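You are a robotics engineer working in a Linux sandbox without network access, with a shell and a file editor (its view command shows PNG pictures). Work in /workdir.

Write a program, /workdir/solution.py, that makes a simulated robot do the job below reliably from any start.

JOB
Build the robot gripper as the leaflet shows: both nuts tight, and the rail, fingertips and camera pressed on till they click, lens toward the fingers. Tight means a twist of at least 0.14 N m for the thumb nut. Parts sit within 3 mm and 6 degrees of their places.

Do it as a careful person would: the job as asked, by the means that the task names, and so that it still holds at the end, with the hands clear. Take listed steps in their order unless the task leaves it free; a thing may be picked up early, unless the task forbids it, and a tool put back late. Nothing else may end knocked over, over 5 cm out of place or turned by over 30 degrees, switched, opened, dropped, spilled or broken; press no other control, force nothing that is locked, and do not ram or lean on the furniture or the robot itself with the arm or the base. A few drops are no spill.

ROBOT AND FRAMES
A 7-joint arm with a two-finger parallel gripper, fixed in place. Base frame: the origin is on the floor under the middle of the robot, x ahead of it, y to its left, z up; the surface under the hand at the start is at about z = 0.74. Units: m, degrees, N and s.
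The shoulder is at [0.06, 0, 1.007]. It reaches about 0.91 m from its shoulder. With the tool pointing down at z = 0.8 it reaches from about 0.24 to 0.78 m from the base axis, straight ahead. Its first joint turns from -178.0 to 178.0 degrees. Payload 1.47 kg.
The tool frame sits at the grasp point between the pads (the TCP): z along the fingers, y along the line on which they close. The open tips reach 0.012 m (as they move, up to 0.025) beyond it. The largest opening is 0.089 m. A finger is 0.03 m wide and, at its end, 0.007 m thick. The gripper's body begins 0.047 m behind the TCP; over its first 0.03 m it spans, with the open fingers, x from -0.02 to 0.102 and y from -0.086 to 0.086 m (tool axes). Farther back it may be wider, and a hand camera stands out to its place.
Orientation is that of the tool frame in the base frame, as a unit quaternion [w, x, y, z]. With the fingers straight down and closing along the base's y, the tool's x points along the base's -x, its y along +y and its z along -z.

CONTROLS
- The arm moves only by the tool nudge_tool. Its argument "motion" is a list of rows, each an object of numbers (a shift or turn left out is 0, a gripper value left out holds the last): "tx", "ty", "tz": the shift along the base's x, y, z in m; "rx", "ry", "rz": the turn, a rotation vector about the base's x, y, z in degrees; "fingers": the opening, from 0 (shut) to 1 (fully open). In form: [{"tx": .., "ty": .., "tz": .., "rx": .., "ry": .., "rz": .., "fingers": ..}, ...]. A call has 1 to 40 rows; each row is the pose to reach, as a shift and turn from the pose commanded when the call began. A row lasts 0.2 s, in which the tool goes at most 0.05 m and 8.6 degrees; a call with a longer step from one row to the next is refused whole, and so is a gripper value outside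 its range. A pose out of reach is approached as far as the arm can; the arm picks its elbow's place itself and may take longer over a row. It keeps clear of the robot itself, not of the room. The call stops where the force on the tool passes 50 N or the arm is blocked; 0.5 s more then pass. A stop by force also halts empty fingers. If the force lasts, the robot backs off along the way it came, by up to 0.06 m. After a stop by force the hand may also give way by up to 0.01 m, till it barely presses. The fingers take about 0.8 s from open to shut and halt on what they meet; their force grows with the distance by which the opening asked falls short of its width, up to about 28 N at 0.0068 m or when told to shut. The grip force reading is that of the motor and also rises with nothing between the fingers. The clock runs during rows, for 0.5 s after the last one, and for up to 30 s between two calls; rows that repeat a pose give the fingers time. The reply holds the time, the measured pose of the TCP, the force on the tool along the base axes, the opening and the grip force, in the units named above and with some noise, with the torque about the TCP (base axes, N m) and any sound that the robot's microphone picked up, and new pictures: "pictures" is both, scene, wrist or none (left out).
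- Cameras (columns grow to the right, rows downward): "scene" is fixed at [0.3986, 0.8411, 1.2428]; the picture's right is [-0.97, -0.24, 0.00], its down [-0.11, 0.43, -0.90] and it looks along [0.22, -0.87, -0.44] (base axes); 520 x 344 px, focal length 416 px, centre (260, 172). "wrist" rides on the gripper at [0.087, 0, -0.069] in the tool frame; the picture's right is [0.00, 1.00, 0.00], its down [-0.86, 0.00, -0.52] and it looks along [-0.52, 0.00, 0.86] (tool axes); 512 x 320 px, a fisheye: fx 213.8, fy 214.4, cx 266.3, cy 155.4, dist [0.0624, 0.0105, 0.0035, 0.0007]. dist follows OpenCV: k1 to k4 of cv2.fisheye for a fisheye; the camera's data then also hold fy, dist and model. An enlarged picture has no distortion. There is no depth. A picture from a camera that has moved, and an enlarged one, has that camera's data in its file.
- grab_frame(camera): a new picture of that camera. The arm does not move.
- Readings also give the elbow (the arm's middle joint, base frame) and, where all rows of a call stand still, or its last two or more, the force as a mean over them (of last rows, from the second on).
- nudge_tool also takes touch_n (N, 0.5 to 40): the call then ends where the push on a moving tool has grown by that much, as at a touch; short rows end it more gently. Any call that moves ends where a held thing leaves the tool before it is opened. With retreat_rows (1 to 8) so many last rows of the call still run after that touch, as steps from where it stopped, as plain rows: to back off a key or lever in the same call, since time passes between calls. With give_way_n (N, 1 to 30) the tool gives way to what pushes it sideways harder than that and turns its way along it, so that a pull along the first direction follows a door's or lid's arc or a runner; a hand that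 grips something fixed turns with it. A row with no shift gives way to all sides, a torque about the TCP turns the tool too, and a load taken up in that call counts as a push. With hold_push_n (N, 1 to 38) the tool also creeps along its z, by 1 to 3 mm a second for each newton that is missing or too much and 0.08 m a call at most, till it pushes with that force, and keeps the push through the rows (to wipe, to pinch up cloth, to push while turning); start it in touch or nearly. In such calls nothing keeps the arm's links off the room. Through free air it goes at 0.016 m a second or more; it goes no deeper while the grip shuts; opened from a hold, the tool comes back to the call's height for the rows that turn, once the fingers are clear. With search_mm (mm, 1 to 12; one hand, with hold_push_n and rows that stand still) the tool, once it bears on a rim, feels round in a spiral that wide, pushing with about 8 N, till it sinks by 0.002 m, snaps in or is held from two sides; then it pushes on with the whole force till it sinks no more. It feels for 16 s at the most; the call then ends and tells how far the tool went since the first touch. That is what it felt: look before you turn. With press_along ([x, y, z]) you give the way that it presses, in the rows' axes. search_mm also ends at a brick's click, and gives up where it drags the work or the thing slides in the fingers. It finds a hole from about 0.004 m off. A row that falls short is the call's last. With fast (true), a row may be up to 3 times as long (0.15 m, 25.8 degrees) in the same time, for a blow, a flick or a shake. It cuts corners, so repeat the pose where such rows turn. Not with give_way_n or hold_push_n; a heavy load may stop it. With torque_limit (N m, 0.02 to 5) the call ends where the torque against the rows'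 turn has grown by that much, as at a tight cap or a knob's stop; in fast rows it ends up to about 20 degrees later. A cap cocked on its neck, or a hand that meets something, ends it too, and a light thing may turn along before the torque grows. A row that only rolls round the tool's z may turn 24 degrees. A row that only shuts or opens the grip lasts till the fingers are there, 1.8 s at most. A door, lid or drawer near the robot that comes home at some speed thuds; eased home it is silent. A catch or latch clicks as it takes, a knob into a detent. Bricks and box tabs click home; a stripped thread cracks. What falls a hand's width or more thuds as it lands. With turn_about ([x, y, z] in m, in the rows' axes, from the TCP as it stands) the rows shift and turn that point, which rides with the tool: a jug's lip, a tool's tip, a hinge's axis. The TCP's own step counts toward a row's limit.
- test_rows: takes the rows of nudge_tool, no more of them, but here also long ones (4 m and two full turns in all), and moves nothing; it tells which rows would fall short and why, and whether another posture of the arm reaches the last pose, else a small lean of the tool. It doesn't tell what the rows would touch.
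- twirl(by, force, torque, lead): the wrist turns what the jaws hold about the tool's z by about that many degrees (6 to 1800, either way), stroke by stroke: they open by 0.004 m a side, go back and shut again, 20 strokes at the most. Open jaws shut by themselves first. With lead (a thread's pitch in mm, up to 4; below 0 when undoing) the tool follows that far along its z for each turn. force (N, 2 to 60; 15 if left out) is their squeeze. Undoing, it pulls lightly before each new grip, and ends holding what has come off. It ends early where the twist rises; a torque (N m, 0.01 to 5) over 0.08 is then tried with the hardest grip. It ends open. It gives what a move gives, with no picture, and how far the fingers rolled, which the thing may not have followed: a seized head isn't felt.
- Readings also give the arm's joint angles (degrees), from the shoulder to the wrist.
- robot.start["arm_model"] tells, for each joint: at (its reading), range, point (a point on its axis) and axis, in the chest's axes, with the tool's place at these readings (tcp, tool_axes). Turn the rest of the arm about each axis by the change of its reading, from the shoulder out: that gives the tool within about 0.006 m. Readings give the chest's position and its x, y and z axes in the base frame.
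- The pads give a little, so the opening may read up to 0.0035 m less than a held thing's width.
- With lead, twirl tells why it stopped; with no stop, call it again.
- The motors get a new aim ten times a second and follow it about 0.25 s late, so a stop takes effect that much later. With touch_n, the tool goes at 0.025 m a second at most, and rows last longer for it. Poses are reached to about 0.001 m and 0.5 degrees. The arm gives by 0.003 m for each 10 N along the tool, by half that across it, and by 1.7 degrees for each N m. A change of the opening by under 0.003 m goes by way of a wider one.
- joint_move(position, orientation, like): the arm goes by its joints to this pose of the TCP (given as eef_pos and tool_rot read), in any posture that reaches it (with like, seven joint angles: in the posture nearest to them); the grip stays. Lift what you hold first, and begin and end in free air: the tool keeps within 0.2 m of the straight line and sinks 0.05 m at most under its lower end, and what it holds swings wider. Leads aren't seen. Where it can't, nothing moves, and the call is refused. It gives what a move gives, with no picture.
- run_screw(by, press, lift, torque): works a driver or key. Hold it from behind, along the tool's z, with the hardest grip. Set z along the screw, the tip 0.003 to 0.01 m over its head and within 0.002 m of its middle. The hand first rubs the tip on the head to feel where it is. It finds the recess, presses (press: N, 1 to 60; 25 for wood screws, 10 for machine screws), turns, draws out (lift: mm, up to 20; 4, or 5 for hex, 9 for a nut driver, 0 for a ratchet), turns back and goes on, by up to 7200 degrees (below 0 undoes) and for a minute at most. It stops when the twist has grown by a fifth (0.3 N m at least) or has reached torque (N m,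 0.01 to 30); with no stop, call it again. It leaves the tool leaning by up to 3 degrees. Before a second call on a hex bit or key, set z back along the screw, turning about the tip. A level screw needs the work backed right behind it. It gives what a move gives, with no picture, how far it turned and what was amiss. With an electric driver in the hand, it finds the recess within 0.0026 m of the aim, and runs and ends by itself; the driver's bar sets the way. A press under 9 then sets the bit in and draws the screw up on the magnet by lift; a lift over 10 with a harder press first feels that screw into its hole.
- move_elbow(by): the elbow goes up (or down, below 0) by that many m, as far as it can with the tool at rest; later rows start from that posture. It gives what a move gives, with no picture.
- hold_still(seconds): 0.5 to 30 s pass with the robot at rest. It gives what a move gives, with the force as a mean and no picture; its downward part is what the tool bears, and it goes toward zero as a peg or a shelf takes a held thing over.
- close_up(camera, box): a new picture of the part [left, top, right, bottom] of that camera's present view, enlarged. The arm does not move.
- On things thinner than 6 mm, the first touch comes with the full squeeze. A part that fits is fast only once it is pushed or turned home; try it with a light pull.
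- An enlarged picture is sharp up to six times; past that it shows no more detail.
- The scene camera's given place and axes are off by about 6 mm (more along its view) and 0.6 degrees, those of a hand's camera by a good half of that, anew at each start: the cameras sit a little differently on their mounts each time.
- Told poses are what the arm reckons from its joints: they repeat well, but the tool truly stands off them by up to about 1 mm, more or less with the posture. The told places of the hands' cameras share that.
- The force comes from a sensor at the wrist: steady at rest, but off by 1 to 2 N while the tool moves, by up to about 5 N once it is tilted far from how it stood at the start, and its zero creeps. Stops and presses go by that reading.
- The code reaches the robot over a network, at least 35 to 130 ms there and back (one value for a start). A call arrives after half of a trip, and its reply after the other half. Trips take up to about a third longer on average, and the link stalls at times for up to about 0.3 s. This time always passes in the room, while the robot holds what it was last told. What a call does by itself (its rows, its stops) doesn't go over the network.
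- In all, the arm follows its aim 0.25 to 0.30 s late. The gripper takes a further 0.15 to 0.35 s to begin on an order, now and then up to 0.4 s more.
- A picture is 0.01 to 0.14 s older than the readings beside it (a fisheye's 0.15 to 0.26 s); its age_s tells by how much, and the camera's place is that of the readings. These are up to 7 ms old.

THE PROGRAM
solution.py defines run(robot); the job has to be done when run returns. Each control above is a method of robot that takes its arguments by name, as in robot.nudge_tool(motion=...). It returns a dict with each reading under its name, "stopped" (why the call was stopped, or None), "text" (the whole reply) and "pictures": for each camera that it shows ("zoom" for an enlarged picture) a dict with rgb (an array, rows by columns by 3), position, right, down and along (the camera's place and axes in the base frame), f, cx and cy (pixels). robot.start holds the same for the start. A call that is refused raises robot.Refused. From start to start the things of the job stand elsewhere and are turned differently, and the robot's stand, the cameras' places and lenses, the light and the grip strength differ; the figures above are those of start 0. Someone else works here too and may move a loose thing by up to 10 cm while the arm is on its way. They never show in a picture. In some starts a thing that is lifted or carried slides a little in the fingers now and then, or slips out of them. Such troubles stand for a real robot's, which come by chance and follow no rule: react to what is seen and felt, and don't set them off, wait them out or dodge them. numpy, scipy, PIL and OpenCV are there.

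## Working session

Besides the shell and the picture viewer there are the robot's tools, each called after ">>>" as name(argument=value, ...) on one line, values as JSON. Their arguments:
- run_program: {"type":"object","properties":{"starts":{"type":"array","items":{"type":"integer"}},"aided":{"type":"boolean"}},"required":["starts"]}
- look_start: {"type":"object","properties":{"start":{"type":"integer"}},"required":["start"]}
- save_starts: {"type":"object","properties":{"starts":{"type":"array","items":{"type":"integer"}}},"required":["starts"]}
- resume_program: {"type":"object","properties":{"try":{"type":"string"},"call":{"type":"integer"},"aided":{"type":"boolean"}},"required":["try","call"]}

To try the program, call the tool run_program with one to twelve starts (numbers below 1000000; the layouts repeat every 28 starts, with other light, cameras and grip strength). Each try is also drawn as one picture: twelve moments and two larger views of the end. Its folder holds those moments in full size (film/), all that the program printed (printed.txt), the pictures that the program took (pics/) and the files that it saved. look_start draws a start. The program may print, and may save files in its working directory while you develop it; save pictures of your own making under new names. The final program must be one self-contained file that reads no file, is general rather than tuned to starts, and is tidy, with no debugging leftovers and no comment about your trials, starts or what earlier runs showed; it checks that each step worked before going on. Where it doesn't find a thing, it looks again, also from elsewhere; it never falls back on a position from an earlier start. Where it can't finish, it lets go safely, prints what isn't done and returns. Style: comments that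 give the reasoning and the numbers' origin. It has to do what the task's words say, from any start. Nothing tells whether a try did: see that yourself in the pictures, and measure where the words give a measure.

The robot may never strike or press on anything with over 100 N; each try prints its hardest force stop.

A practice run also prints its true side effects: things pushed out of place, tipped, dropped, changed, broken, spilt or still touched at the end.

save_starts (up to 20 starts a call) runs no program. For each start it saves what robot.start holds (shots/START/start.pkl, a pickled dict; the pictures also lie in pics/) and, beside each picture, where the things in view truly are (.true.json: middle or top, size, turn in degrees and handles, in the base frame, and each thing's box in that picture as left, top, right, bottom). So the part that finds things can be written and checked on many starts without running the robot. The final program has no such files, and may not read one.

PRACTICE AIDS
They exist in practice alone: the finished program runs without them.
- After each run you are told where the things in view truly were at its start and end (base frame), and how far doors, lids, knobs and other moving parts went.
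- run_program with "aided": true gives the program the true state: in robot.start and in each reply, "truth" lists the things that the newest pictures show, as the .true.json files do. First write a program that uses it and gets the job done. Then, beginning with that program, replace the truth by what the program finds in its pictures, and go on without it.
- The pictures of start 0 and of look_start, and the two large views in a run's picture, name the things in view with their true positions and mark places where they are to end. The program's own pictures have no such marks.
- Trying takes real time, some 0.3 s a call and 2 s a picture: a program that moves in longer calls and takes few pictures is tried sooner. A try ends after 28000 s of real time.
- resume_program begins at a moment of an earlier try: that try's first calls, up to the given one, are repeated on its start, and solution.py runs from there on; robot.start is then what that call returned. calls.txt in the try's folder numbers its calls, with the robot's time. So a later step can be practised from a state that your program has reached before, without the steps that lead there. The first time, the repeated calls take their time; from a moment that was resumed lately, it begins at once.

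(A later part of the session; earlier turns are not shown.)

```bash
cd /workdir && ls && wc -l src/*.py && cat mk.sh && cat dev/exp_drop.py
```

```text
dev
mk.sh
pics
runs
shots
solution.py
src
start0
   203 src/a_geom.py
   164 src/b_parts.py
   185 src/c_view.py
    77 src/d_hand.py
   189 src/e_arm.py
    67 src/f_table.py
   200 src/g_find.py
   139 src/g_tumbled.py
   131 src/h_room.py
   174 src/i_grasp.py
   314 src/j_scene.py
   269 src/k_plan.py
    60 src/l_steps.py
   124 src/m_work.py
   144 src/n_work.py
   281 src/o_build.py
  2721 total
#!/bin/bash
# mk.sh [RESUME state path] [UNTIL] [extra dev file]: traced dev build.   ./mk.sh final : the plain program
cd /workdir
if [ "$1" = final ]; then cat src/*.py > solution.py
else (cat src/*.py; echo "RESUME='${1:+/workdir/$1}'; UNTIL=${2:-99}"; [ -n "$3" ] && cat dev/$3; cat dev/trace.py) > solution.py; fi
python -m py_compile solution.py && rm -rf __pycache__


# ---- dev: drop parts over the work and take pictures of them
import pickle as _pk
PLANS = {14: (0, ['housing', 'first nut']), 15: (1, ['first nut', 'second nut', 'servo']), 16: (1, ['servo', 'first nut', 'second nut']),
         17: (4, ['rail', 'crank']), 18: (5, ['crank', 'first slider', 'second slider']), 19: (5, ['first slider', 'crank', 'first link']),
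         20: (6, ['first slider', 'first link', 'second slider']), 21: (8, ['first link', 'second link', 'first finger']),
         22: (8, ['second link', 'first finger', 'post']), 23: (10, ['first finger', 'second finger', 'first fingertip']),
         24: (12, ['first fingertip', 'second fingertip', 'post', 'camera']), 25: (12, ['camera', 'post', 'first fingertip', 'second fingertip'])}
class Dropped(Exception): pass
def round_views(scene, middle, top):
    box = middle * (1, 1, 0) + np.array([(x, y, z) for x in (-0.09, 0.09) for y in (-0.09, 0.09) for z in (TABLE_Z, TABLE_Z + 0.06)])
    for yaw in heading(scene.of(FOOT)[0].pose[:3, 0]) + np.array([90, 0, 180, -90]):
        for height in (90, 130):
            tool = scene.poised(np.r_[middle[:2], top] + turn('z', yaw) @ (35, 0, height) * MM, FULL_GAP, yaw + np.array([-20, 0, 20]))
            if tool is not None:
                scene.travel(tool, FULL_GAP)
                yield scene.arm.look(box, 160)
                break
def run(robot):
    n = min(PLANS, key=lambda k: math.dist(_pk.load(open(f'/workdir/shots/{k}/start.pkl', 'rb'))['eef_pos'], robot.start['eef_pos']))
    until, drops = PLANS[n]; rng = np.random.default_rng(n); print('plan', n, until, drops)
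    b = Builder(robot); scene, arm = b.scene, b.arm
    scene.survey()
    Builder.steps_left = lambda self: [s for s in STEPS[:until] if s.name not in self.built and s.kind is not NUT]
    Builder.fetch_early = lambda self: False
    if until: b.build()
    else: b.find_missing(None)
    def put_in(step, twin):
        held = scene.held
        goal = raised(b.seat(step) @ twin @ inverse(held.hold), step.depth + 9)
        path = scene.relief().route(arm.numbers(), goal, arm.gap, apply(held.hold, held.kind.points[::4]))
        left = rng.uniform(0.008, 0.06)
        k = next(k for k, T in enumerate(path) if math.dist(T[:2, 3], goal[:2, 3]) < left)
        arm.follow(path[:k + 1], None, 0.8); scene.check_hold()
        arm.grip(min(FULL_GAP, arm.gap + 0.02)); held.pose = arm.tool @ held.hold; scene.lose(held)
        arm.follow([raised(arm.tool, 30)], pace=0.5)
        raise Dropped()
    b.put_in = put_in
    for name in drops:
        step = STEP_NAMED[name]
        for t in range(5):
            try:
                if scene.held: b.put_aside()
                b.advance(step, t)
            except Trouble as e: print('trouble', e)
            except Dropped:
                hint = scene.lost[-1]; first = _pics[0] + 1
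                top = max(th.corners[:, 2].max() for th in b.built.values())
                try: list(round_views(scene, hint.middle, top))
                except Trouble as e: print('trouble', e)
                print('DROP', name, first, _pics[0])
                scene.lost = []
                break
```

```bash
cd /workdir && cat src/o_build.py src/n_work.py
```

```text
# ---------------------------------------------------------------------------
# Building
# ---------------------------------------------------------------------------

# The nuts must take 0.14 N m; the rest is for what the wrist's sensor and side loads add.
TWIST = 0.2
# A nut sinks 8 mm in 6.5 turns.
PITCH = 1.25
# Places to try round the one that a picture gives: in mm along the line of sight, where it errs most, and across it.
PECKS = [(0, 0), (0, 0), (0.7, 0), (-0.7, 0), (0, 0.5), (0, -0.5), (1.4, 0), (-1.4, 0), (0, 0)]
# The moves, regrasps included, after which a step is given up.
PATIENCE = 16


class Builder(Inspector):
    """Puts the parts in, step by step."""

    def line_up(self, step, twin):
        """Bring the held part just over its seat. Returns the tool's pose that has it seated."""
        scene, arm, thing = self.scene, self.arm, self.scene.held
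        for _ in range(3):
            self.view_seat(step)
            tool = self.seat(step) @ twin @ inverse(thing.hold)
            width = round(thing.width, 3)
            if strain(tool[None])[0] == np.inf or scene.relief().spare(tool[None], width, width + PLAY)[0] < -0.3 * MM:
                raise Trouble(f'as the {thing.kind.name} is held, the hand has no room at its seat')
            if step.kind is NUT and (lean_of(tool) > 2 or np.linalg.norm(thing.hold[:2, 3]) > 0.0015):
                raise Trouble('the nut is held off the axis that it is to turn about')
            far = math.dist(arm.tool[:2, 3], tool[:2, 3]) > 0.003 or angle_between(arm.tool, tool) > 3
            arm.follow([raised(tool, step.depth + 9)] + [raised(tool, step.depth + 5)] * (not far), pace=0.3)
            scene.check_hold()
            if not far:
                return tool
        raise Trouble(f'the {thing.kind.name} will not line up with its seat')

    def lower(self, tool, touch, pace):
        """Go down to the pose that has the held part seated, or to a touch. Returns the height that is left."""
        self.arm.creep([raised(tool, -4)], touch, pace)
        self.scene.check_hold()
        return self.arm.tool[2, 3] - tool[2, 3]

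    def peck(self, step, tool):
        """Find a finger's way into its socket by light touches; a spiral's push would lever the rail off its catch.

        A leaning hand knows the peg's distance to a few millimetres only. But once the peg stands on the rim
        its height is known, and a picture then shows just where it is.
        """
        scene, arm, thing = self.scene, self.arm, self.scene.held
        for along, across in PECKS:
            height = self.lower(tool, 3, 0.9)
            if height < 0.55 * step.depth * MM:
                if height > 0.003:
                    self.lower(tool, 5, 0.6)
                return True
            view, seat = self.view_seat(step), self.seat(step)
            others, held = scene.around(), thing.pose
            held = fit([view], [(FINGER_PEG, held)], held, (1.5, 1.5, 1.5, 0.01, 0.01, 0.01), FINE, others).motion @ held
            end = view.onto(view.project(held[:3, 3]), seat[2, 3] + step.depth * MM)
            aside = turn('z', heading(end - view.eye)) @ (along, across, 0) * MM
            tool = shifted(seat @ inverse(pose(held[:3, :3], end)) @ arm.tool, aside)
            arm.follow([raised(arm.tool, 3), raised(tool, step.depth + 3)], pace=0.1)
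        return False

    def insert(self, step, twin, reach):
        """Lower the held part into its seat, feeling for it up to reach (mm) aside. True if it is home."""
        scene, arm = self.scene, self.arm
        tool, heard = self.line_up(step, twin), len(arm.sounds)
        if step.kind is FINGER:
            return self.peck(step, tool)
        # A nut goes 2 mm over the stud's end and meets the thread 5.7 mm above its seat.
        tool, depth = (raised(tool, 5.7), 3.5) if step.kind is NUT else (tool, step.depth)
        # With the hand upright, the arm finds a seat's height to about 1 mm.
        if self.lower(tool, 4, 1.25) > min(2.5, 0.4 * depth) * MM and 'snap' not in arm.sounds[heard:]:
            arm.feel(12 if step.kind in CLICKING else 9, reach)
            scene.check_hold()
        if step.kind in CLICKING:
            # A press far out on the rail levers it off its catch from about 20 N on, so it grows by steps.
            for push in (8, 12, 16, 20):
                if 'snap' not in arm.sounds[heard:] and arm.tool[2, 3] - tool[2, 3] < 0.006:
                    arm.creep([raised(arm.tool, -12)], push, 0.6)
            return 'snap' in arm.sounds[heard:]
        if abs(arm.tool[2, 3] - tool[2, 3]) > min(4.5, 0.4 * depth) * MM:
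            return False
        if step.kind is SLIDER:
            # It drops into the channel anywhere along the rail, but its link needs it within 1 mm.
            along = self.seat(step)[:3, 0]
            off = (tool[:3, 3] - arm.tool[:3, 3]) @ along
            if abs(off) > 0.6 * MM:
                arm.creep([raised(shifted(arm.tool, off * along), 0.3)], 3, 0.6)
        return True

    def withdraw(self, step):
        """Lift the held part till it is clear of its seat. After a press the arm first has to give up its lead."""
        arm = self.arm
        for _ in range(4):
            lift = self.seat(step)[2, 3] + (step.depth + 9) * MM - self.held_corners()[:, 2].min()
            if lift > 0.002:
                arm.creep([shifted(arm.tool, lift * UP)], 20)
                self.scene.check_hold()

    def put_in(self, step, twin):
        thing = self.scene.held
        self.scene.travel(raised(self.seat(step) @ twin @ inverse(thing.hold), step.depth + 9))
        for reach in (3, 4, 5):
            if self.insert(step, twin, reach):
                return
            self.withdraw(step)
        raise Trouble(f'the {thing.kind.name} does not go in')

    def screw(self, step):
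        """Run the nut that stands on its stud down and tighten it."""
        scene, arm, nut = self.scene, self.arm, self.scene.held
        nut.pose, scene.held = arm.tool @ nut.hold, None
        for _ in range(7):
            bound = 'twist' in str(arm.call('twirl', by=1800, force=20, torque=TWIST, lead=PITCH)['stopped'])
            view, seat = self.view_seat(step), self.seat(step)
            start = shifted(seat, max(0, (arm.tool @ nut.hold)[2, 3] - seat[2, 3]) * UP)
            result = wide_fit([view], [(NUT, start)], start, (0.2, 0.2, 3, 0.1, 0.1, 0.01), scene.around(nut))
            if result.share < SEEN or arm.gap < nut.width:
                scene.lose(nut)
                break
            nut.pose = result.motion @ start
            height = nut.pose[2, 3] - seat[2, 3]
            if bound and height < 0.0015:
                return self.back_out(nut.width + PLAY)
            if bound:
                # A nut that binds before it is down sits cocked on the thread, and rights itself when turned back.
                arm.call('twirl', by=-360, force=20, lead=-PITCH)
            # The fingers follow the thread blindly, so they are put back in their place on the nut.
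            arm.creep([pose(arm.tool[:3, :3], seat[:3, 3] + (height + abs(nut.hold[2, 3])) * UP)], 3, 1)
        self.back_out(nut.width + PLAY)
        raise Trouble('the nut does not come tight')

    def carry_out(self, step, move):
        """Make a planned move. After trouble that the grasp may be to blame for, the next grasp is another one."""
        thing = move.thing
        on_stud = step.kind is NUT and self.sits(thing, step)
        try:
            self.take(move)
            if move.stop is not None:
                return self.set_down(move.stop, move.brace, look=not move.aslant)
            if not on_stud:
                self.put_in(step, move.twin)
        except Surprise:
            raise
        except Trouble:
            self.scene.failed[thing.kind].append(inverse(move.hold))
            raise
        if step.kind is NUT:
            self.screw(step)
        else:
            self.let_go()
        self.add(thing, step)
        if step.kind is not NUT:
            self.inspect([step.name], from_here=True)

    def early_move(self, thing):
        """A move to a stop for a part whose turn has not come, or None."""
        step = [step for step in STEPS if step.kind is thing.kind][-1]
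        return plan_move(self.scene, thing, self.seat(step), step.lean, ahead=self.ahead(step))

    def ahead(self, step):
        """The shapes still to be built before this step."""
        poses = self.poses()
        earlier = itertools.takewhile(lambda other: other is not step, STEPS)
        return [(other.kind, poses[other.name]) for other in earlier if other.name not in self.built]

    def make_way(self, step, thing):
        """For a part that has no way to its seat: tip it over, move what is in the way, push it, or clear a lane."""
        scene = self.scene
        lane = thing.middle + 0.06 * unit((SHOULDER - thing.middle) * (1, 1, 0))
        near = sorted((other for other in scene.loose() if other is not thing and math.dist(other.middle, lane) < 0.22),
                      key=lambda other: np.linalg.norm(other.corners - lane, axis=1).min())[:5]
        barred = not can_take(thing, scene.relief(thing))

        def plans():
            yield plan_tip(scene, thing, self.seat(step), step.lean)
            yield from (self.early_move(other) for other in near if barred and can_take(thing, scene.relief(thing, other)))
            yield plan_push(scene, thing)
            yield from (self.early_move(other) for other in near if not other.staged)

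        plan = next(filter(None, plans()), None)
        if plan is None:
            raise Trouble(f'there is no way to take the {thing.kind.name}')
        return self.push(plan) if isinstance(plan, Push) else self.carry_out(step, plan)

    def fetch_early(self):
        """Move a part that the growing work would put out of reach. True if there was one."""
        scene = self.scene
        for step in STEPS[5:]:
            for thing in scene.loose(step.kind):
                fixed = [shape for shape in scene.shapes(thing) if not shape[0].grips]
                if not can_take(thing, Relief(fixed + self.ahead(step), scene.table)):
                    move = self.early_move(thing)
                    if move:
                        self.carry_out(step, move)
                    else:
                        self.make_way(step, thing)
                    return True
        return False

    def advance(self, step, tries):
        """One move toward a step. Each earlier try makes one more regrasp less welcome."""
        scene, parts = self.scene, self.scene.loose(step.kind)
        if not parts:
            raise Trouble(f'no {step.kind.name} is to be found')
        seated = [thing for thing in parts if self.sits(thing, step)]
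        if seated and step.kind is not NUT:
            return self.add(seated[0], step)
        if step.kind is LINK and tries and not self.sits(self.built[step.host], STEP_NAMED[step.host]):
            self.remove(step.host)
            raise Trouble('the slider is out of its place')
        if step is STEPS[0] and tries < 6 and self.fetch_early():
            return
        moves = [plan_move(scene, thing, self.seat(step), step.lean, min(tries, 2)) for thing in seated or parts]
        if not any(moves):
            return self.make_way(step, parts[tries % len(parts)])
        self.carry_out(step, min(filter(None, moves), key=lambda move: move.cost))

    def find_missing(self, step):
        """Look for whatever was lost, and for the step's part if none is at hand."""
        scene = self.scene
        if scene.lost or not scene.of(FOOT) or (step and not scene.loose(step.kind) and not scene.held):
            scene.search()
        if not scene.of(FOOT):
            raise Trouble('the foot is not to be found')
        if 'foot' not in self.built:
            foot = self.built['foot'] = scene.of(FOOT)[0]
            # The foot is the same both ways round. With the post on the far side, the arm needn't reach over it.
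            foot.pose = foot.pose @ at(yaw=180 * (foot.pose[:3, 1] @ (foot.middle - SHOULDER) < 0))
            foot.built = True

    def steps_left(self):
        return [step for step in STEPS if step.name not in self.built]

    def build(self):
        """Work on the first step that isn't done. After any trouble, and at the end, the whole work is looked over."""
        tries, troubled = collections.Counter(), False
        while True:
            step = next(iter(self.steps_left()), None)
            name = step.name if step else 'last look'
            if tries[name] == PATIENCE:
                return False
            try:
                self.find_missing(step)
                if self.scene.held:
                    self.put_aside()
                    self.find_missing(step)
                if troubled or not step:
                    # The nuts were felt to be tight, and the rail hides them.
                    self.inspect([name for name, thing in self.built.items() if thing.kind is not NUT])
                    troubled = False
                if not step:
                    return True
                self.advance(step, tries[name])
            except (Trouble, ValueError) as trouble:
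                print(f'At the {name}: {trouble}.')
                troubled = True
            tries[name] += 1

    def finish(self):
        """Free the hand and take it well clear of the work."""
        if self.scene.held:
            self.put_aside()
        bearing = np.clip(self.arm.numbers()[0], -45, 45)
        self.scene.travel(from_polar((bearing, 0.3, 1.05, 0, 0, 0)), FULL_GAP)


def run(robot):
    builder, checked = Builder(robot), False
    try:
        builder.scene.survey()
        checked = builder.build()
        builder.finish()
    except (Trouble, ValueError) as trouble:
        print(f'Stopped: {trouble}.')
    left = [step.name for step in builder.steps_left()]
    left += ['pressing home a catch that let go'] * (builder.open_catches() > 0) + ['the last look'] * (not checked)
    print('Not done: ' + ', '.join(left) + '.' if left else 'The gripper is built.')


# ---------------------------------------------------------------------------
# The work: where its parts are, and whether they are all still home
# ---------------------------------------------------------------------------

# The stacks that bear on a catch, from the top down: one at each end of the rail, and the camera.
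STACKS = [[f'{which} {name}' for name in ('fingertip', 'finger', 'slider')] for which in ('first', 'second')] + [['camera']]


class Inspector(Handler):
    """Keeps track of what is built."""

    def __init__(self, robot):
        super().__init__(robot)
        # The parts in their seats by their steps' names, and the catches that would not be heard to take again.
        self.built, self.given_up = {}, 0

    def poses(self):
        """Where each step's part is or will be."""
        poses = {name: thing.pose for name, thing in self.built.items()}
        for step in STEPS:
            poses.setdefault(step.name, seat_of(step, poses))
        return poses

    def seat(self, step):
        return seat_of(step, self.poses())

    def sits(self, thing, step):
        """Whether a part is in a step's seat, or a nut on its stud. A link needs its slider within 1.2 mm."""
        seat = self.seat(step)
        off = thing.middle - apply(seat, thing.kind.centre)
        return (math.hypot(*off[:2]) < (0.0012 if thing.kind is SLIDER else 0.002)
                and abs(off[2]) < (0.011 if thing.kind is NUT else 0.002)
                and min(angle_between(thing.pose @ twin, seat) for twin in thing.kind.twins) < 9)

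    def add(self, thing, step):
        thing.pose, thing.built = self.seat(step), True
        self.built[step.name] = thing

    def remove(self, name):
        thing = self.built.pop(name)
        thing.built, thing.doubt = False, TILTED
        return thing

    def measure_part(self, view, name):
        """Find a seated part within its slack, from where it was last seen or else from the middle of its seat."""
        thing = self.built[name]
        x, y, tilt, spin = SLACK[thing.kind]
        best = None
        for start in [thing.pose] + [self.seat(step) for step in STEPS if step.name == name]:
            if best is None or best.share < 0.8:
                result = fit([view], [(thing.kind, start)], start, (x, y, 0.02, tilt, tilt, spin), (2.5, *FINE),
                             self.scene.around(thing))
                if best is None or result.evidence > best.evidence + 2:
                    best, found = result, result.motion @ start
        if best.share > SEEN and best.borne > 15:
            thing.pose = found
        return best

    def measure_work(self, view, about, doubt=2):
        """Find the work as a whole, within doubt (mm), flat on the table. True if the picture bears it out."""
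        built = list(self.built.values())
        before = [(thing.kind, thing.pose) for thing in built]
        frame = pose(self.built['foot'].pose[:3, :3], about)
        result = wide_fit([view], before, frame, (doubt, doubt, 0.5, 0.01, 0.01, 0.35 * doubt), self.scene.around(*built))
        # The work's height is known better than the camera's, which may be off by 1.5 mm.
        motion = shifted(result.motion, view.level(apply(result.motion, about), about[2]))
        for thing in built:
            thing.pose = motion @ thing.pose
        # Parts that sit loosely may each have shifted by a millimetre, which spoils the fit of the whole.
        fits = [result] if result.share > 0.75 else [self.measure_part(view, name) for name in self.built]
        if sum(result.borne for result in fits) > SEEN * sum(result.expected for result in fits):
            return True
        for thing, (_, T) in zip(built, before):
            thing.pose = T
        return False

    def miss_work(self):
        """The work does not show where it should. A bare foot may have been moved by someone, and is sought anew."""
        if len(self.built) == 1:
            self.scene.lose(self.remove('foot'))
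        raise Trouble('the work is not where it was')

    def view_seat(self, step):
        """Take a picture of a seat and of what the hand holds, and measure the work and the seat's hosts in it."""
        seat = self.seat(step)
        corners = [apply(seat, step.kind.corners), *([self.held_corners()] if self.scene.held else [])]
        view = self.arm.look(np.vstack(corners), 160)
        found = self.measure_work(view, seat[:3, 3])
        if self.scene.held:
            self.measure_hold(view)
        if not found:
            self.miss_work()
        for name in hosts_of(step.name):
            self.measure_part(view, name)
        return view

    def inspect(self, names, from_here=False):
        """Look at built parts till each has been seen in its seat, or bearing one that is. The others count as lost."""
        from_here = not self.mend() and from_here
        unseen, found = set(names), False
        corners = np.vstack([self.built[name].corners for name in names])
        here = [self.arm.look(corners, 160)] if from_here else []
        # The camera stands out along the tool's x, so the fingers keep 30 mm to the other side.
        for view in itertools.chain(here, self.scene.go_round(corners, corners[:, 2].max(), -30, (60, 100, 140))):
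            if self.measure_work(view, corners.mean(0), 2 if from_here else 5):
                found = True
                for name in [name for name in self.built if name in unseen]:
                    result = self.measure_part(view, name)
                    if result.share > SEEN and result.borne > 15:
                        unseen -= bearers_of(name)
                if not unseen:
                    return
        if not found:
            self.miss_work()
        for name in unseen - {'foot'}:
            self.scene.lose(self.remove(name))
        raise Trouble('not to be seen in place: ' + ', '.join(sorted(unseen)))

    def open_catches(self):
        sounds = self.arm.sounds
        return sum(thing.kind in CLICKING for thing in self.built.values()) - sounds.count('snap') + sounds.count('pop')

    def mend(self):
        """Press home whatever has come off its catch. True if there was any.

        A rail that was levered off takes again as soon as it lies level, so light presses come first.
        """
        if self.open_catches() <= self.given_up:
            return False
        scene, arm, poses = self.scene, self.arm, self.poses()
        yaws = heading(poses['foot'][:3, 0]) + np.array([0, 180])
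        for push, stack in itertools.product((5, 8, 12), STACKS[:2 + ('camera' in self.built)]):
            name = next((name for name in stack if name in self.built), stack[-1])
            corners = apply(poses[name], STEP_NAMED[name].kind.corners)
            top = corners[corners[:, 2] > corners[:, 2].max() - 0.003].mean(0)
            tool = scene.poised(top + 0.015 * UP, 0, yaws)
            if tool is not None and self.open_catches() > self.given_up:
                scene.travel(tool, 0)
                arm.creep([raised(tool, -45)], push, 0.7)
                arm.follow([raised(tool, 10)], pace=0.3)
        self.given_up = max(0, self.open_catches())
        return True
```

```bash
cd /workdir && cat src/m_work.py src/j_scene.py
```

```text
# ---------------------------------------------------------------------------
# Taking parts and setting them down
# ---------------------------------------------------------------------------

class Handler:
    """Moves single parts about the table."""

    def __init__(self, robot):
        self.arm = Arm(robot)
        self.scene = Scene(self.arm, robot.start['pictures'])

    def approach(self, thing, tool, gap):
        """Hover, see where the part truly is, and bring the fingers to it. Returns the tool's pose aimed at."""
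        arm, planned = self.arm, thing.pose
        self.scene.travel(tool @ at(z=-HOVER), gap)
        self.scene.locate(thing)
        if apart(thing.kind, planned, thing.pose) > 0.005 or angle_between(planned, thing.pose) > 6:
            raise Surprise(f'the {thing.kind.name} lies otherwise than it seemed')
        tool = thing.pose @ inverse(planned) @ tool
        arm.creep([tool @ at(z=-40), tool], 4, 4)
        if math.dist(arm.tool[:3, 3], tool[:3, 3]) > 0.002:
            self.back_out(gap)
            raise Trouble(f'the fingers stopped short of the {thing.kind.name}')
        return tool

    def back_out(self, gap):
        self.arm.grip(gap)
        self.arm.follow([self.arm.tool @ at(z=-35)], pace=0.5)

    def take(self, move):
        arm, thing = self.arm, move.thing
        tool = self.approach(thing, move.tool, move.opening)
        arm.grip(0)
        # The pads give, so the gap may read up to 3.5 mm less than the width.
        if not -0.004 < arm.gap - move.width < 0.002:
            self.back_out(move.opening)
            raise Trouble(f'the fingers did not close on the {thing.kind.name}')
        # The pads centre the part and square it up; within their plane it stays as it lay.
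        off = inverse(arm.tool) @ tool
        thing.hold = pose(turn('y', math.degrees(rotvec(off[:3, :3])[1])), off[:3, 3] * (1, 0, 1)) @ move.hold
        thing.width, self.scene.held = arm.gap, thing
        # What stands in a slot or socket comes out straight up, and slowly.
        sunk = -self.scene.relief().above(thing.corners, 1)
        if sunk > 0.003 and arm.creep([shifted(arm.tool, (min(sunk, 0.03) + 0.003) * UP)], 15):
            self.scene.check_hold()
            self.let_go()
            raise Trouble(f'the {thing.kind.name} is stuck')
        self.scene.check_hold()

    def held_corners(self):
        held = self.scene.held
        return apply(self.arm.tool @ held.hold, held.kind.corners)

    def measure_hold(self, view):
        """See how the part sits in the fingers.

        One picture tells its distance only to 1 or 2 mm, so its depth in the fingers is left as the arm found it,
        unless the edges show a slide. An upright hand takes a part truly to 0.5 mm, so there only a slide counts
        that shows across the line of sight.
        """
        arm, thing = self.arm, self.scene.held
        others = self.scene.around(thing)
        frame, group = arm.tool @ at(z=tip_reach(arm.gap) / MM - 8), [(thing.kind, thing.pose)]
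        firm = fit([view], group, frame, (1, 0.2, 0.1, 0.2, 0.6, 0.3), (3, *FINE), others)
        slid = wide_fit([view], group, frame, (3, 0.2, 3, 0.4, 6, 0.6), others)
        differ = np.linalg.norm(apply(firm.motion, thing.corners) - apply(slid.motion, thing.corners), axis=1).mean()
        margin = -0.01 if differ > 1.8 * MM and slid.borne > 45 else 0.1
        across = np.cross(apply(slid.motion, thing.corners) - thing.corners, unit(thing.corners - view.eye))
        shown = lean_of(arm.tool) > 15 or np.linalg.norm(across, axis=1).mean() > MM
        result = slid if shown and slid.share > firm.share + margin else firm
        if max(firm.share, slid.share) < SEEN:
            raise Trouble(f'the {thing.kind.name} does not sit in the fingers as it should')
        thing.hold = inverse(arm.tool) @ result.motion @ thing.pose

    def let_go(self):
        thing = self.scene.held
        thing.pose, self.scene.held = self.arm.tool @ thing.hold, None
        self.back_out(thing.width + PLAY)

    def set_down(self, place, brace=None, look=True):
        """Put the held part on the table. One that is to be braced comes down 5 mm short and is slid to its wall."""
        scene, arm, thing = self.scene, self.arm, self.scene.held
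        short = np.zeros(3) if brace is None else 0.005 * brace
        place = shifted(place, -short)
        tool, width = place @ inverse(thing.hold), round(thing.width, 3)
        scene.travel(raised(tool, 14 - min(0, scene.relief().spare(tool[None], width, width)[0]) / MM))
        if look:
            self.measure_hold(arm.look(self.held_corners(), 130))
            tool = place @ inverse(thing.hold)
        if not arm.creep([pose(tool[:3, :3], (*tool[:2, 3], arm.aim[2])), raised(tool, 3)], 3, 2):
            arm.creep([raised(tool, -8)], 2, 0.6)
        scene.check_hold()
        if look and arm.tool[2, 3] - tool[2, 3] > 0.006:
            scene.blocked.append(np.r_[place[:2, 3], TABLE_Z])
            raise Trouble(f'the {thing.kind.name} met something where it was to be set down')
        if brace is not None:
            arm.creep([raised(arm.tool, 1), raised(shifted(arm.tool, 1.7 * short), 1)], 2, 0.5)
            arm.creep([raised(arm.tool, -5)], 2, 0.5)
        self.let_go()
        thing.pose, thing.doubt, thing.staged = shifted(place, short), LEVEL if brace is None else PROPPED, True
        if not look:
            scene.lose(thing)

    def put_aside(self):
        """Free the hand after some trouble. If the part's hold is in doubt, it is set down by touch and sought anew."""
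        scene = self.scene
        try:
            self.set_down(plan_rest(scene, scene.held))
        except Trouble as trouble:
            print(f'While setting a part down: {trouble}.')
            if scene.held:
                self.set_down(plan_rest(scene, scene.held), look=False)

    def push(self, push):
        """Slide a part along with the shut fingers. It may turn or tumble as it goes, so it is then sought anew."""
        arm, thing = self.arm, push.thing
        tool = self.approach(thing, push.tool, 0)
        arm.creep([shifted(tool, push.way)], 5, 2.5)
        thing.pose = shifted(thing.pose, arm.tool[:3, 3] - tool[:3, 3])
        self.scene.lose(thing)
        clear = shifted(arm.tool, -0.003 * unit(push.way))
        arm.follow([clear, clear @ at(z=-40), raised(clear @ at(z=-40), 50)], pace=0.4)


# ---------------------------------------------------------------------------
# What is where on the table
# ---------------------------------------------------------------------------

KIT = {FOOT: 1, RACK: 1, RAIL: 1, HOUSING: 1, FINGER: 2, LINK: 2, CRANK: 1, POST: 1, SERVO: 1, SLIDER: 2,
       CAMERA: 1, FINGERTIP: 2, NUT: 2}
# Large things are sought first, so that small ones of a like colour aren't sought within them.
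# Kinds of one tier compete for what they both resemble.
TIERS = ((FOOT, RACK), (RAIL, HOUSING, FINGER, LINK, CRANK, POST, SERVO), (SLIDER, CAMERA, FINGERTIP, NUT))
# True parts score about 0.75 to 0.95, and things that only resemble them about 0.5.
SURE = 0.62
# From close by, 0.75 to 1 of a part's edges are borne out, and about 0.3 where it is not.
SEEN = 0.58
# When all poses are tried, a wrong one may reach 0.5, and the true one has 0.75 or more.
FALLEN = 0.66
# How far a loose part may be off its known pose (mm, degrees): flat on a surface, propped upright, or tilted.
LEVEL, PROPPED, TILTED = (4, 4, 0.02, 0.02, 0.02, 5), (3, 3, 0.02, 2, 2, 3), (2, 2, 1.5, 3, 3, 4)


class Thing:
    def __init__(self, kind, T, doubt=LEVEL):
        self.kind, self.pose, self.doubt = kind, T, doubt
        # A stray part was lost and found again, and may lie any way round. A staged one was set down by plan.
        self.built = self.strayed = self.staged = False
        # While it is held: its pose in the tool frame and the fingers' gap.
        self.hold = self.width = None

    @property
    def middle(self):
        return apply(self.pose, self.kind.centre)

    @property
    def corners(self):
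        return apply(self.pose, self.kind.corners)


class Scene:
    """The things on the table, and the looking that keeps their places true."""

    def __init__(self, arm, pictures):
        self.arm, self.table = arm, Table(pictures)
        self.things, self.held, self.green, self.calibrated = [], None, None, False
        # Things that are missing, in their last known poses.
        self.lost = []
        # Places that seemed bare but would not take a part, and for each kind the grasps that have failed.
        self.blocked, self.failed = [], collections.defaultdict(list)
        self.cells = np.array(list(itertools.product(np.arange(0, 1.05, 0.02), np.arange(-1, 1, 0.02), [TABLE_Z])))

    def of(self, kind):
        return [thing for thing in self.things if thing.kind is kind]

    def shapes(self, *without):
        if self.held:
            self.held.pose = self.arm.tool @ self.held.hold
        return [(thing.kind, thing.pose) for thing in self.things if thing not in without]

    def relief(self, *without):
        """What the hand must keep clear of. Till a lost thing has been sought, that includes its last place."""
        return Relief(self.shapes(self.held, *without) + [(thing.kind, thing.pose) for thing in self.lost], self.table)

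    def missing(self):
        return [kind for kind, count in KIT.items() if len(self.of(kind)) < count]

    def loose(self, kind=None):
        return [thing for thing in (self.of(kind) if kind else self.things)
                if thing.kind.grips and not thing.built and thing is not self.held]

    def around(self, *things):
        """All that may hide these things from the hand camera."""
        return [(hand_shadow(self.arm.gap), self.arm.tool), *self.shapes(*things)]

    def poised(self, point, gap, yaws):
        """The easiest pose of the hand, at one of these yaws, that has its fingertips at a point; or None."""
        outward = heading(point - SHOULDER)
        tools = np.array([pose(turn('z', outward) @ turn('y', -lean) @ turn('z', yaw - outward) @ DOWN, point)
                          for lean in (0, 12, 24) for yaw in yaws]) @ at(z=-tip_reach(gap) / MM)
        costs = strain(tools) + np.where(self.relief().spare(tools, gap, gap) > 0.004, 0, np.inf)
        return tools[costs.argmin()] if costs.min() < np.inf else None

    def go(self, start, goal, gap):
        """Follow a route from these polar numbers. True if the hand got there."""
        arm, held = self.arm, self.held
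        load = apply(held.hold, held.kind.points[::4]) if held else np.zeros((0, 3))
        free = arm.follow(self.relief().route(start, goal, max(arm.gap, gap or 0), load), gap, 0.8 if held else 1.0)
        self.check_hold()
        if not free:
            raise Trouble(f'the arm was {arm.reply["stopped"]}')
        return math.dist(arm.tool[:3, 3], goal[:3, 3]) < 0.004 and angle_between(arm.tool, goal) < 2

    def travel(self, goal, gap=None):
        """Go to a pose in free air, round and over the things. The gap is set on the way."""
        arm = self.arm
        for attempt in range(3):
            # A wound wrist still serves for most poses, so a held part is spared the long way while it does.
            if attempt == 2 or (arm.wound() and (attempt or not self.held)):
                self.unwind()
            arm.raise_elbow()
            if self.go(arm.numbers(), goal, gap):
                return
        raise Trouble('the arm fell short of its goal')

    def unwind(self):
        """Give the arm its usual posture. On the way up the hand leans outward, which eases the sixth joint."""
        start = polar(self.arm.tool)
        self.go(start, from_polar((start[0], min(start[1], 0.45), 1.06, 30, 0, start[5])), None)
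        # A move by the joints may sink by 50 mm, and the work stands 170 mm high.
        if self.arm.tool[2, 3] > TABLE_Z + 0.27:
            self.arm.swing_to(np.clip(start[0], -45, 45))
            self.check_hold()

    def go_round(self, corners, top, aside, heights):
        """Pictures of some points from four sides.

        The fingertips stand at one of the heights (mm) over top, and aside (mm) toward the camera.
        """
        middle = np.r_[(corners.min(0) + corners.max(0))[:2] / 2, top]
        for yaw in sum(heading(foot.pose[:3, 0]) for foot in self.of(FOOT)) + np.array([90, 0, 180, -90]):
            for height in heights:
                tool = self.poised(middle + turn('z', yaw) @ (aside, 0, height) * MM, FULL_GAP, yaw + np.array([-20, 0, 20]))
                if tool is not None:
                    self.travel(tool, FULL_GAP)
                    yield self.arm.look(corners, 160)
                    break

    def check_hold(self):
        """Make sure that a held part is still there. The pads give by up to 3.5 mm."""
        arm, held = self.arm, self.held
        if held and (arm.gap < held.width - 0.0045 or 'left the tool' in str(arm.reply['stopped'])):
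            # A part that hangs on by its shaft or a pin has slid down by about 12 mm, and must not be dropped.
            if arm.gap > 0.003:
                held.hold, held.width = shifted(held.hold, -0.012 * arm.tool[2, :3]), arm.gap
                raise Surprise(f'the {held.kind.name} slid in the fingers')
            held.pose = arm.tool @ held.hold
            self.lose(held)
            raise Surprise(f'the {held.kind.name} left the fingers')

    def locate(self, thing):
        """Measure a loose thing's pose from where the hand hovers. If it isn't there, it counts as lost."""
        kind = thing.kind
        view = self.arm.look(thing.corners, 130)
        longest = np.argmax((kind.high - kind.low) * np.linalg.norm(thing.pose[:2, :3], axis=0))
        frame = pose(turn('z', heading(thing.pose[:3, longest])), thing.middle)
        doubt = (*thing.doubt[:5], 0.02 if kind is NUT and abs(thing.pose[2, 2]) > 0.99 else thing.doubt[5])
        starts = [thing.pose, *(kind.flipped(thing.pose) if thing.strayed else ())]
        fits = [wide_fit([view], [(kind, T)], frame, doubt, self.around(thing)) for T in starts]
        # A part that is the other way round has to explain clearly more edges.
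        best = np.argmax([result.evidence + 4 * (k == 0) for k, result in enumerate(fits)])
        if fits[best].share < SEEN:
            self.lose(thing)
            raise Surprise(f'the {kind.name} is not where it was')
        thing.pose = fits[best].motion @ starts[best]

    def lose(self, thing):
        self.things.remove(thing)
        self.lost.append(thing)
        if thing is self.held:
            self.held = None

    def scan(self, view):
        return Scan(view, self.green, self.arm.gap)

    def floor(self, point):
        """The height at which a loose part would lie here: on the table, the foot or the rack."""
        for thing in self.of(FOOT) + self.of(RACK):
            plate = thing.kind.prisms[0]
            if plate.contains(apply(inverse(thing.pose), [[*point[:2], thing.pose[2, 3] + 5 * MM]]))[0]:
                return thing.pose[2, 3] + plate.high
        return TABLE_Z if self.table.inside(point) > 0.025 else None

    def candidates(self, scans, kind, any_way):
        """Things of this kind that the scans may show, each with its merit."""
        rests = kind.rests if any_way and kind not in (FOOT, RACK) else [kind.usual]
        if kind is POST and self.of(RACK):
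            # The post stands nowhere but in its slot, where the rack hides its lower end.
            slots = [self.of(RACK)[0].pose @ end @ POST_IN_RACK @ way for end in FOOT.twins for way in FOOT.twins]
            poses = [settled([s.view for s in scans], POST, T, self.shapes(), 5, (6, 4, 3, 2, 1.5))[0] for T in slots]
            found = [(merit(scans, POST, T, self.shapes()), Thing(POST, T, PROPPED)) for T in poses]
            if max(score for score, _ in found) > SURE:
                return found
            return [(score, Thing(POST, T)) for score, T in sightings(scans, POST, rests, self.shapes(), self.floor)
                    if T[2, 2] < 0.9 or T[2, 3] < TABLE_Z + 0.008]
        return [(score, Thing(kind, T)) for score, T in sightings(scans, kind, rests, self.shapes(), self.floor)]

    def detect(self, scans, any_way):
        """Add and return those of the missing things that the scans show: laid out as usual, or lying in any way."""
        known = len(self.things)
        for tier in TIERS:
            found = [f for kind in tier if kind in self.missing() for f in self.candidates(scans, kind, any_way)]
            for score, new in sorted(found, key=lambda f: -f[0]):
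                free = all(np.linalg.norm(new.middle - thing.middle) > 0.014 for thing in self.things)
                if score > SURE and free and new.kind in self.missing():
                    new.strayed = any_way
                    self.things.append(new)
        return self.things[known:]

    def overview(self, interest):
        """Take a picture from high up, from where it shows most of the cells of interest; they count less after it."""
        arm, here = self.arm, self.arm.numbers()
        middle = np.array([arm.lens['cx'], 105])
        best = []
        # Leaning by 18 degrees, the upper part of the camera's picture looks straight down from 0.3 m.
        stands = ((0.3, 18), (0.42, 18), (0.55, 18), (0.67, 20), (0.7, 28))
        for bearing, (radius, lean) in itertools.product(range(-84, 85, 6), stands):
            tool = from_polar((bearing, radius, 0.978, lean, 0, 0))
            if self.table.inside(apply(tool, [[0, 0, 0], [0.108, 0, -0.06]]), walls_only=True).min() > 0.11:
                pixels = fisheye_pixels(arm.lens, apply(inverse(tool @ arm.mount), self.cells))
                shown = np.clip((92 - np.abs(pixels - middle + (0, 8)).max(1)) / 20, 0, 1)
                way = abs(bearing - here[0]) / 60 + abs(radius - here[1])
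                best.append((interest @ shown / (1 + 0.35 * way), tool, shown))
        _, tool, shown = max(best, key=lambda b: b[0])
        interest *= 1 - 0.9 * shown
        self.travel(tool, None if self.held else FULL_GAP)
        if not self.calibrated:
            x = arm.lens['cx']
            mount, share = mount_from_fingers([arm.zoom([x + a, 165, x + a + 120, 285]) for a in (-140, 20)], arm.gap)
            if share > 0.8:
                arm.mount, self.calibrated = mount, True
        return arm.zoom([*(middle - 105), *(middle + 105)])

    def open_cells(self):
        """The cells where a part could lie within the arm's reach."""
        radius = np.linalg.norm((self.cells - SHOULDER)[:, :2], axis=1)
        free = (self.table.inside(self.cells) > 0.03) & (radius > 0.22) & (radius < 0.9)
        for leaflet in self.of(LEAFLET):
            x, y, _ = apply(inverse(leaflet.pose), self.cells).T
            free &= (np.abs(x) > 0.21) | (y < 0)
        return free

    def survey(self):
        """Find all the things, looking on from other places while any is missing."""
        # Parts are seldom laid out at the very edge, so that is looked at last.
        interest = np.clip(self.table.inside(self.cells) / 0.15, 0.2, 1) ** 2
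        views = []
        for _ in range(24):
            wanted = interest * self.open_cells()
            views.append(self.overview(wanted))
            interest = np.where(self.open_cells(), wanted, interest)
            if wanted.sum() < 0.3 * self.open_cells().sum() and self.calibrated:
                self.green = green_of(views)
                for view in views:
                    view.place(self.arm.mount)
                scans = [self.scan(view) for view in views]
                self.table.widen(table_points(scans))
                self.things = [Thing(LEAFLET, T) for T in leaflet_places(scans)]
                self.detect(scans, any_way=False)
                if len(views) > 14:
                    self.detect(scans, any_way=True)
                if not self.missing() and (self.of(LEAFLET) or len(views) > 14):
                    return

    def examine(self, thing, reach):
        """Seek a part from four sides, in any pose and within reach (m) of where it should be.

        Returns the share of its edges that the pictures bear out, or None if the hand can't get round it.
        """
        kind, middle = thing.kind, thing.middle
        top = max(other.corners[:, 2].max() for other in [thing, *self.things]
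                  if math.dist(other.middle[:2], middle[:2]) < 0.15 and other.kind is not LEAFLET)
        spot, spread = np.r_[middle[:2], (TABLE_Z + top) / 2], np.array([reach, reach, (top - TABLE_Z) / 2 + 0.01])
        corners = spot + np.array(list(itertools.product(SIDES, SIDES, SIDES))) * spread * (0.75, 0.75, 0.5)
        scans = [self.scan(view) for view in self.go_round(np.vstack([corners, thing.corners]), top, 35, (75, 120))]
        if len(scans) < 2:
            return None
        result = fallen_pose(scans, kind, self.shapes(thing), [thing.pose], spot, spread)
        if result.share > FALLEN:
            thing.pose, thing.doubt, thing.strayed, thing.staged = result.motion, TILTED, False, False
            self.lay_flat(thing)
        return result.share

    def lay_flat(self, thing):
        """A part that is all but in one of its rests is truly so."""
        kind, level = thing.kind, self.floor(thing.middle) or TABLE_Z
        up = max(((rest @ twin)[2, :3] for rest in kind.rests for twin in kind.twins), key=lambda v: v @ thing.pose[2, :3])
        rot = Rotation.align_vectors([UP], [thing.pose[:3, :3] @ up])[0].as_matrix() @ thing.pose[:3, :3]
        flat = shifted(kind.resting(rot), np.r_[thing.middle[:2], level])
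        if np.abs(apply(flat, kind.corners) - thing.corners).max() < 0.004:
            thing.pose, thing.doubt = flat, LEVEL

    def search(self):
        """Look for the missing things, first where they were last and then ever further away."""
        hints = np.array([thing.middle for thing in self.lost] or [self.arm.tool[:3, 3]])
        distance = np.linalg.norm(self.cells[:, None, :2] - hints[:, :2], axis=2).min(1)
        interest = self.open_cells() * (np.exp(-(distance / 0.09) ** 2) + 0.03 / (1 + (distance / 0.2) ** 2))
        scans = []
        while self.missing() and len(scans) < 12:
            scans.append(self.scan(self.overview(interest)))
            self.review(scans[-1])
            for thing in self.detect(scans[-3:], any_way=True):
                # From above, a part that leans on another can pass for one that lies flat.
                if thing.kind.grips and not self.held and (self.examine(thing, 0.04) or 1) < SEEN:
                    self.things.remove(thing)
            if len(scans) in (2, 6, 12) and not self.held:
                self.seek_fallen(scans[-6:], self.open_cells() & (distance < 0.05 * len(scans)))
        self.lost = [thing for thing in self.lost if thing.kind in self.missing()]

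    def seek_fallen(self, scans, near):
        """Seek the parts that don't lie flat: first under where they were lost, later where the scans hint at them."""
        for kind, T in [(thing.kind, thing.pose) for thing in self.lost if thing.kind.grips]:
            if kind in self.missing():
                if len(scans) > 2:
                    clues = [Clues(scan, kind, self.shapes()) for scan in scans]
                    T = likely_poses(clues, kind, self.cells[near] + 0.02 * UP, 0.015)[0]
                thing = Thing(kind, T)
                if (self.examine(thing, 0.11) or 0) > FALLEN:
                    self.things.append(thing)

    def review(self, scan):
        """Strike out loose things where the scan shows bare table in their place."""
        for thing in self.loose():
            _, bare, whole = scan.fill(thing.kind, thing.pose)[0]
            if bare > 0.3 * whole and scan.shows(thing.kind, thing.pose) > 0.7:
                self.lose(thing)
```

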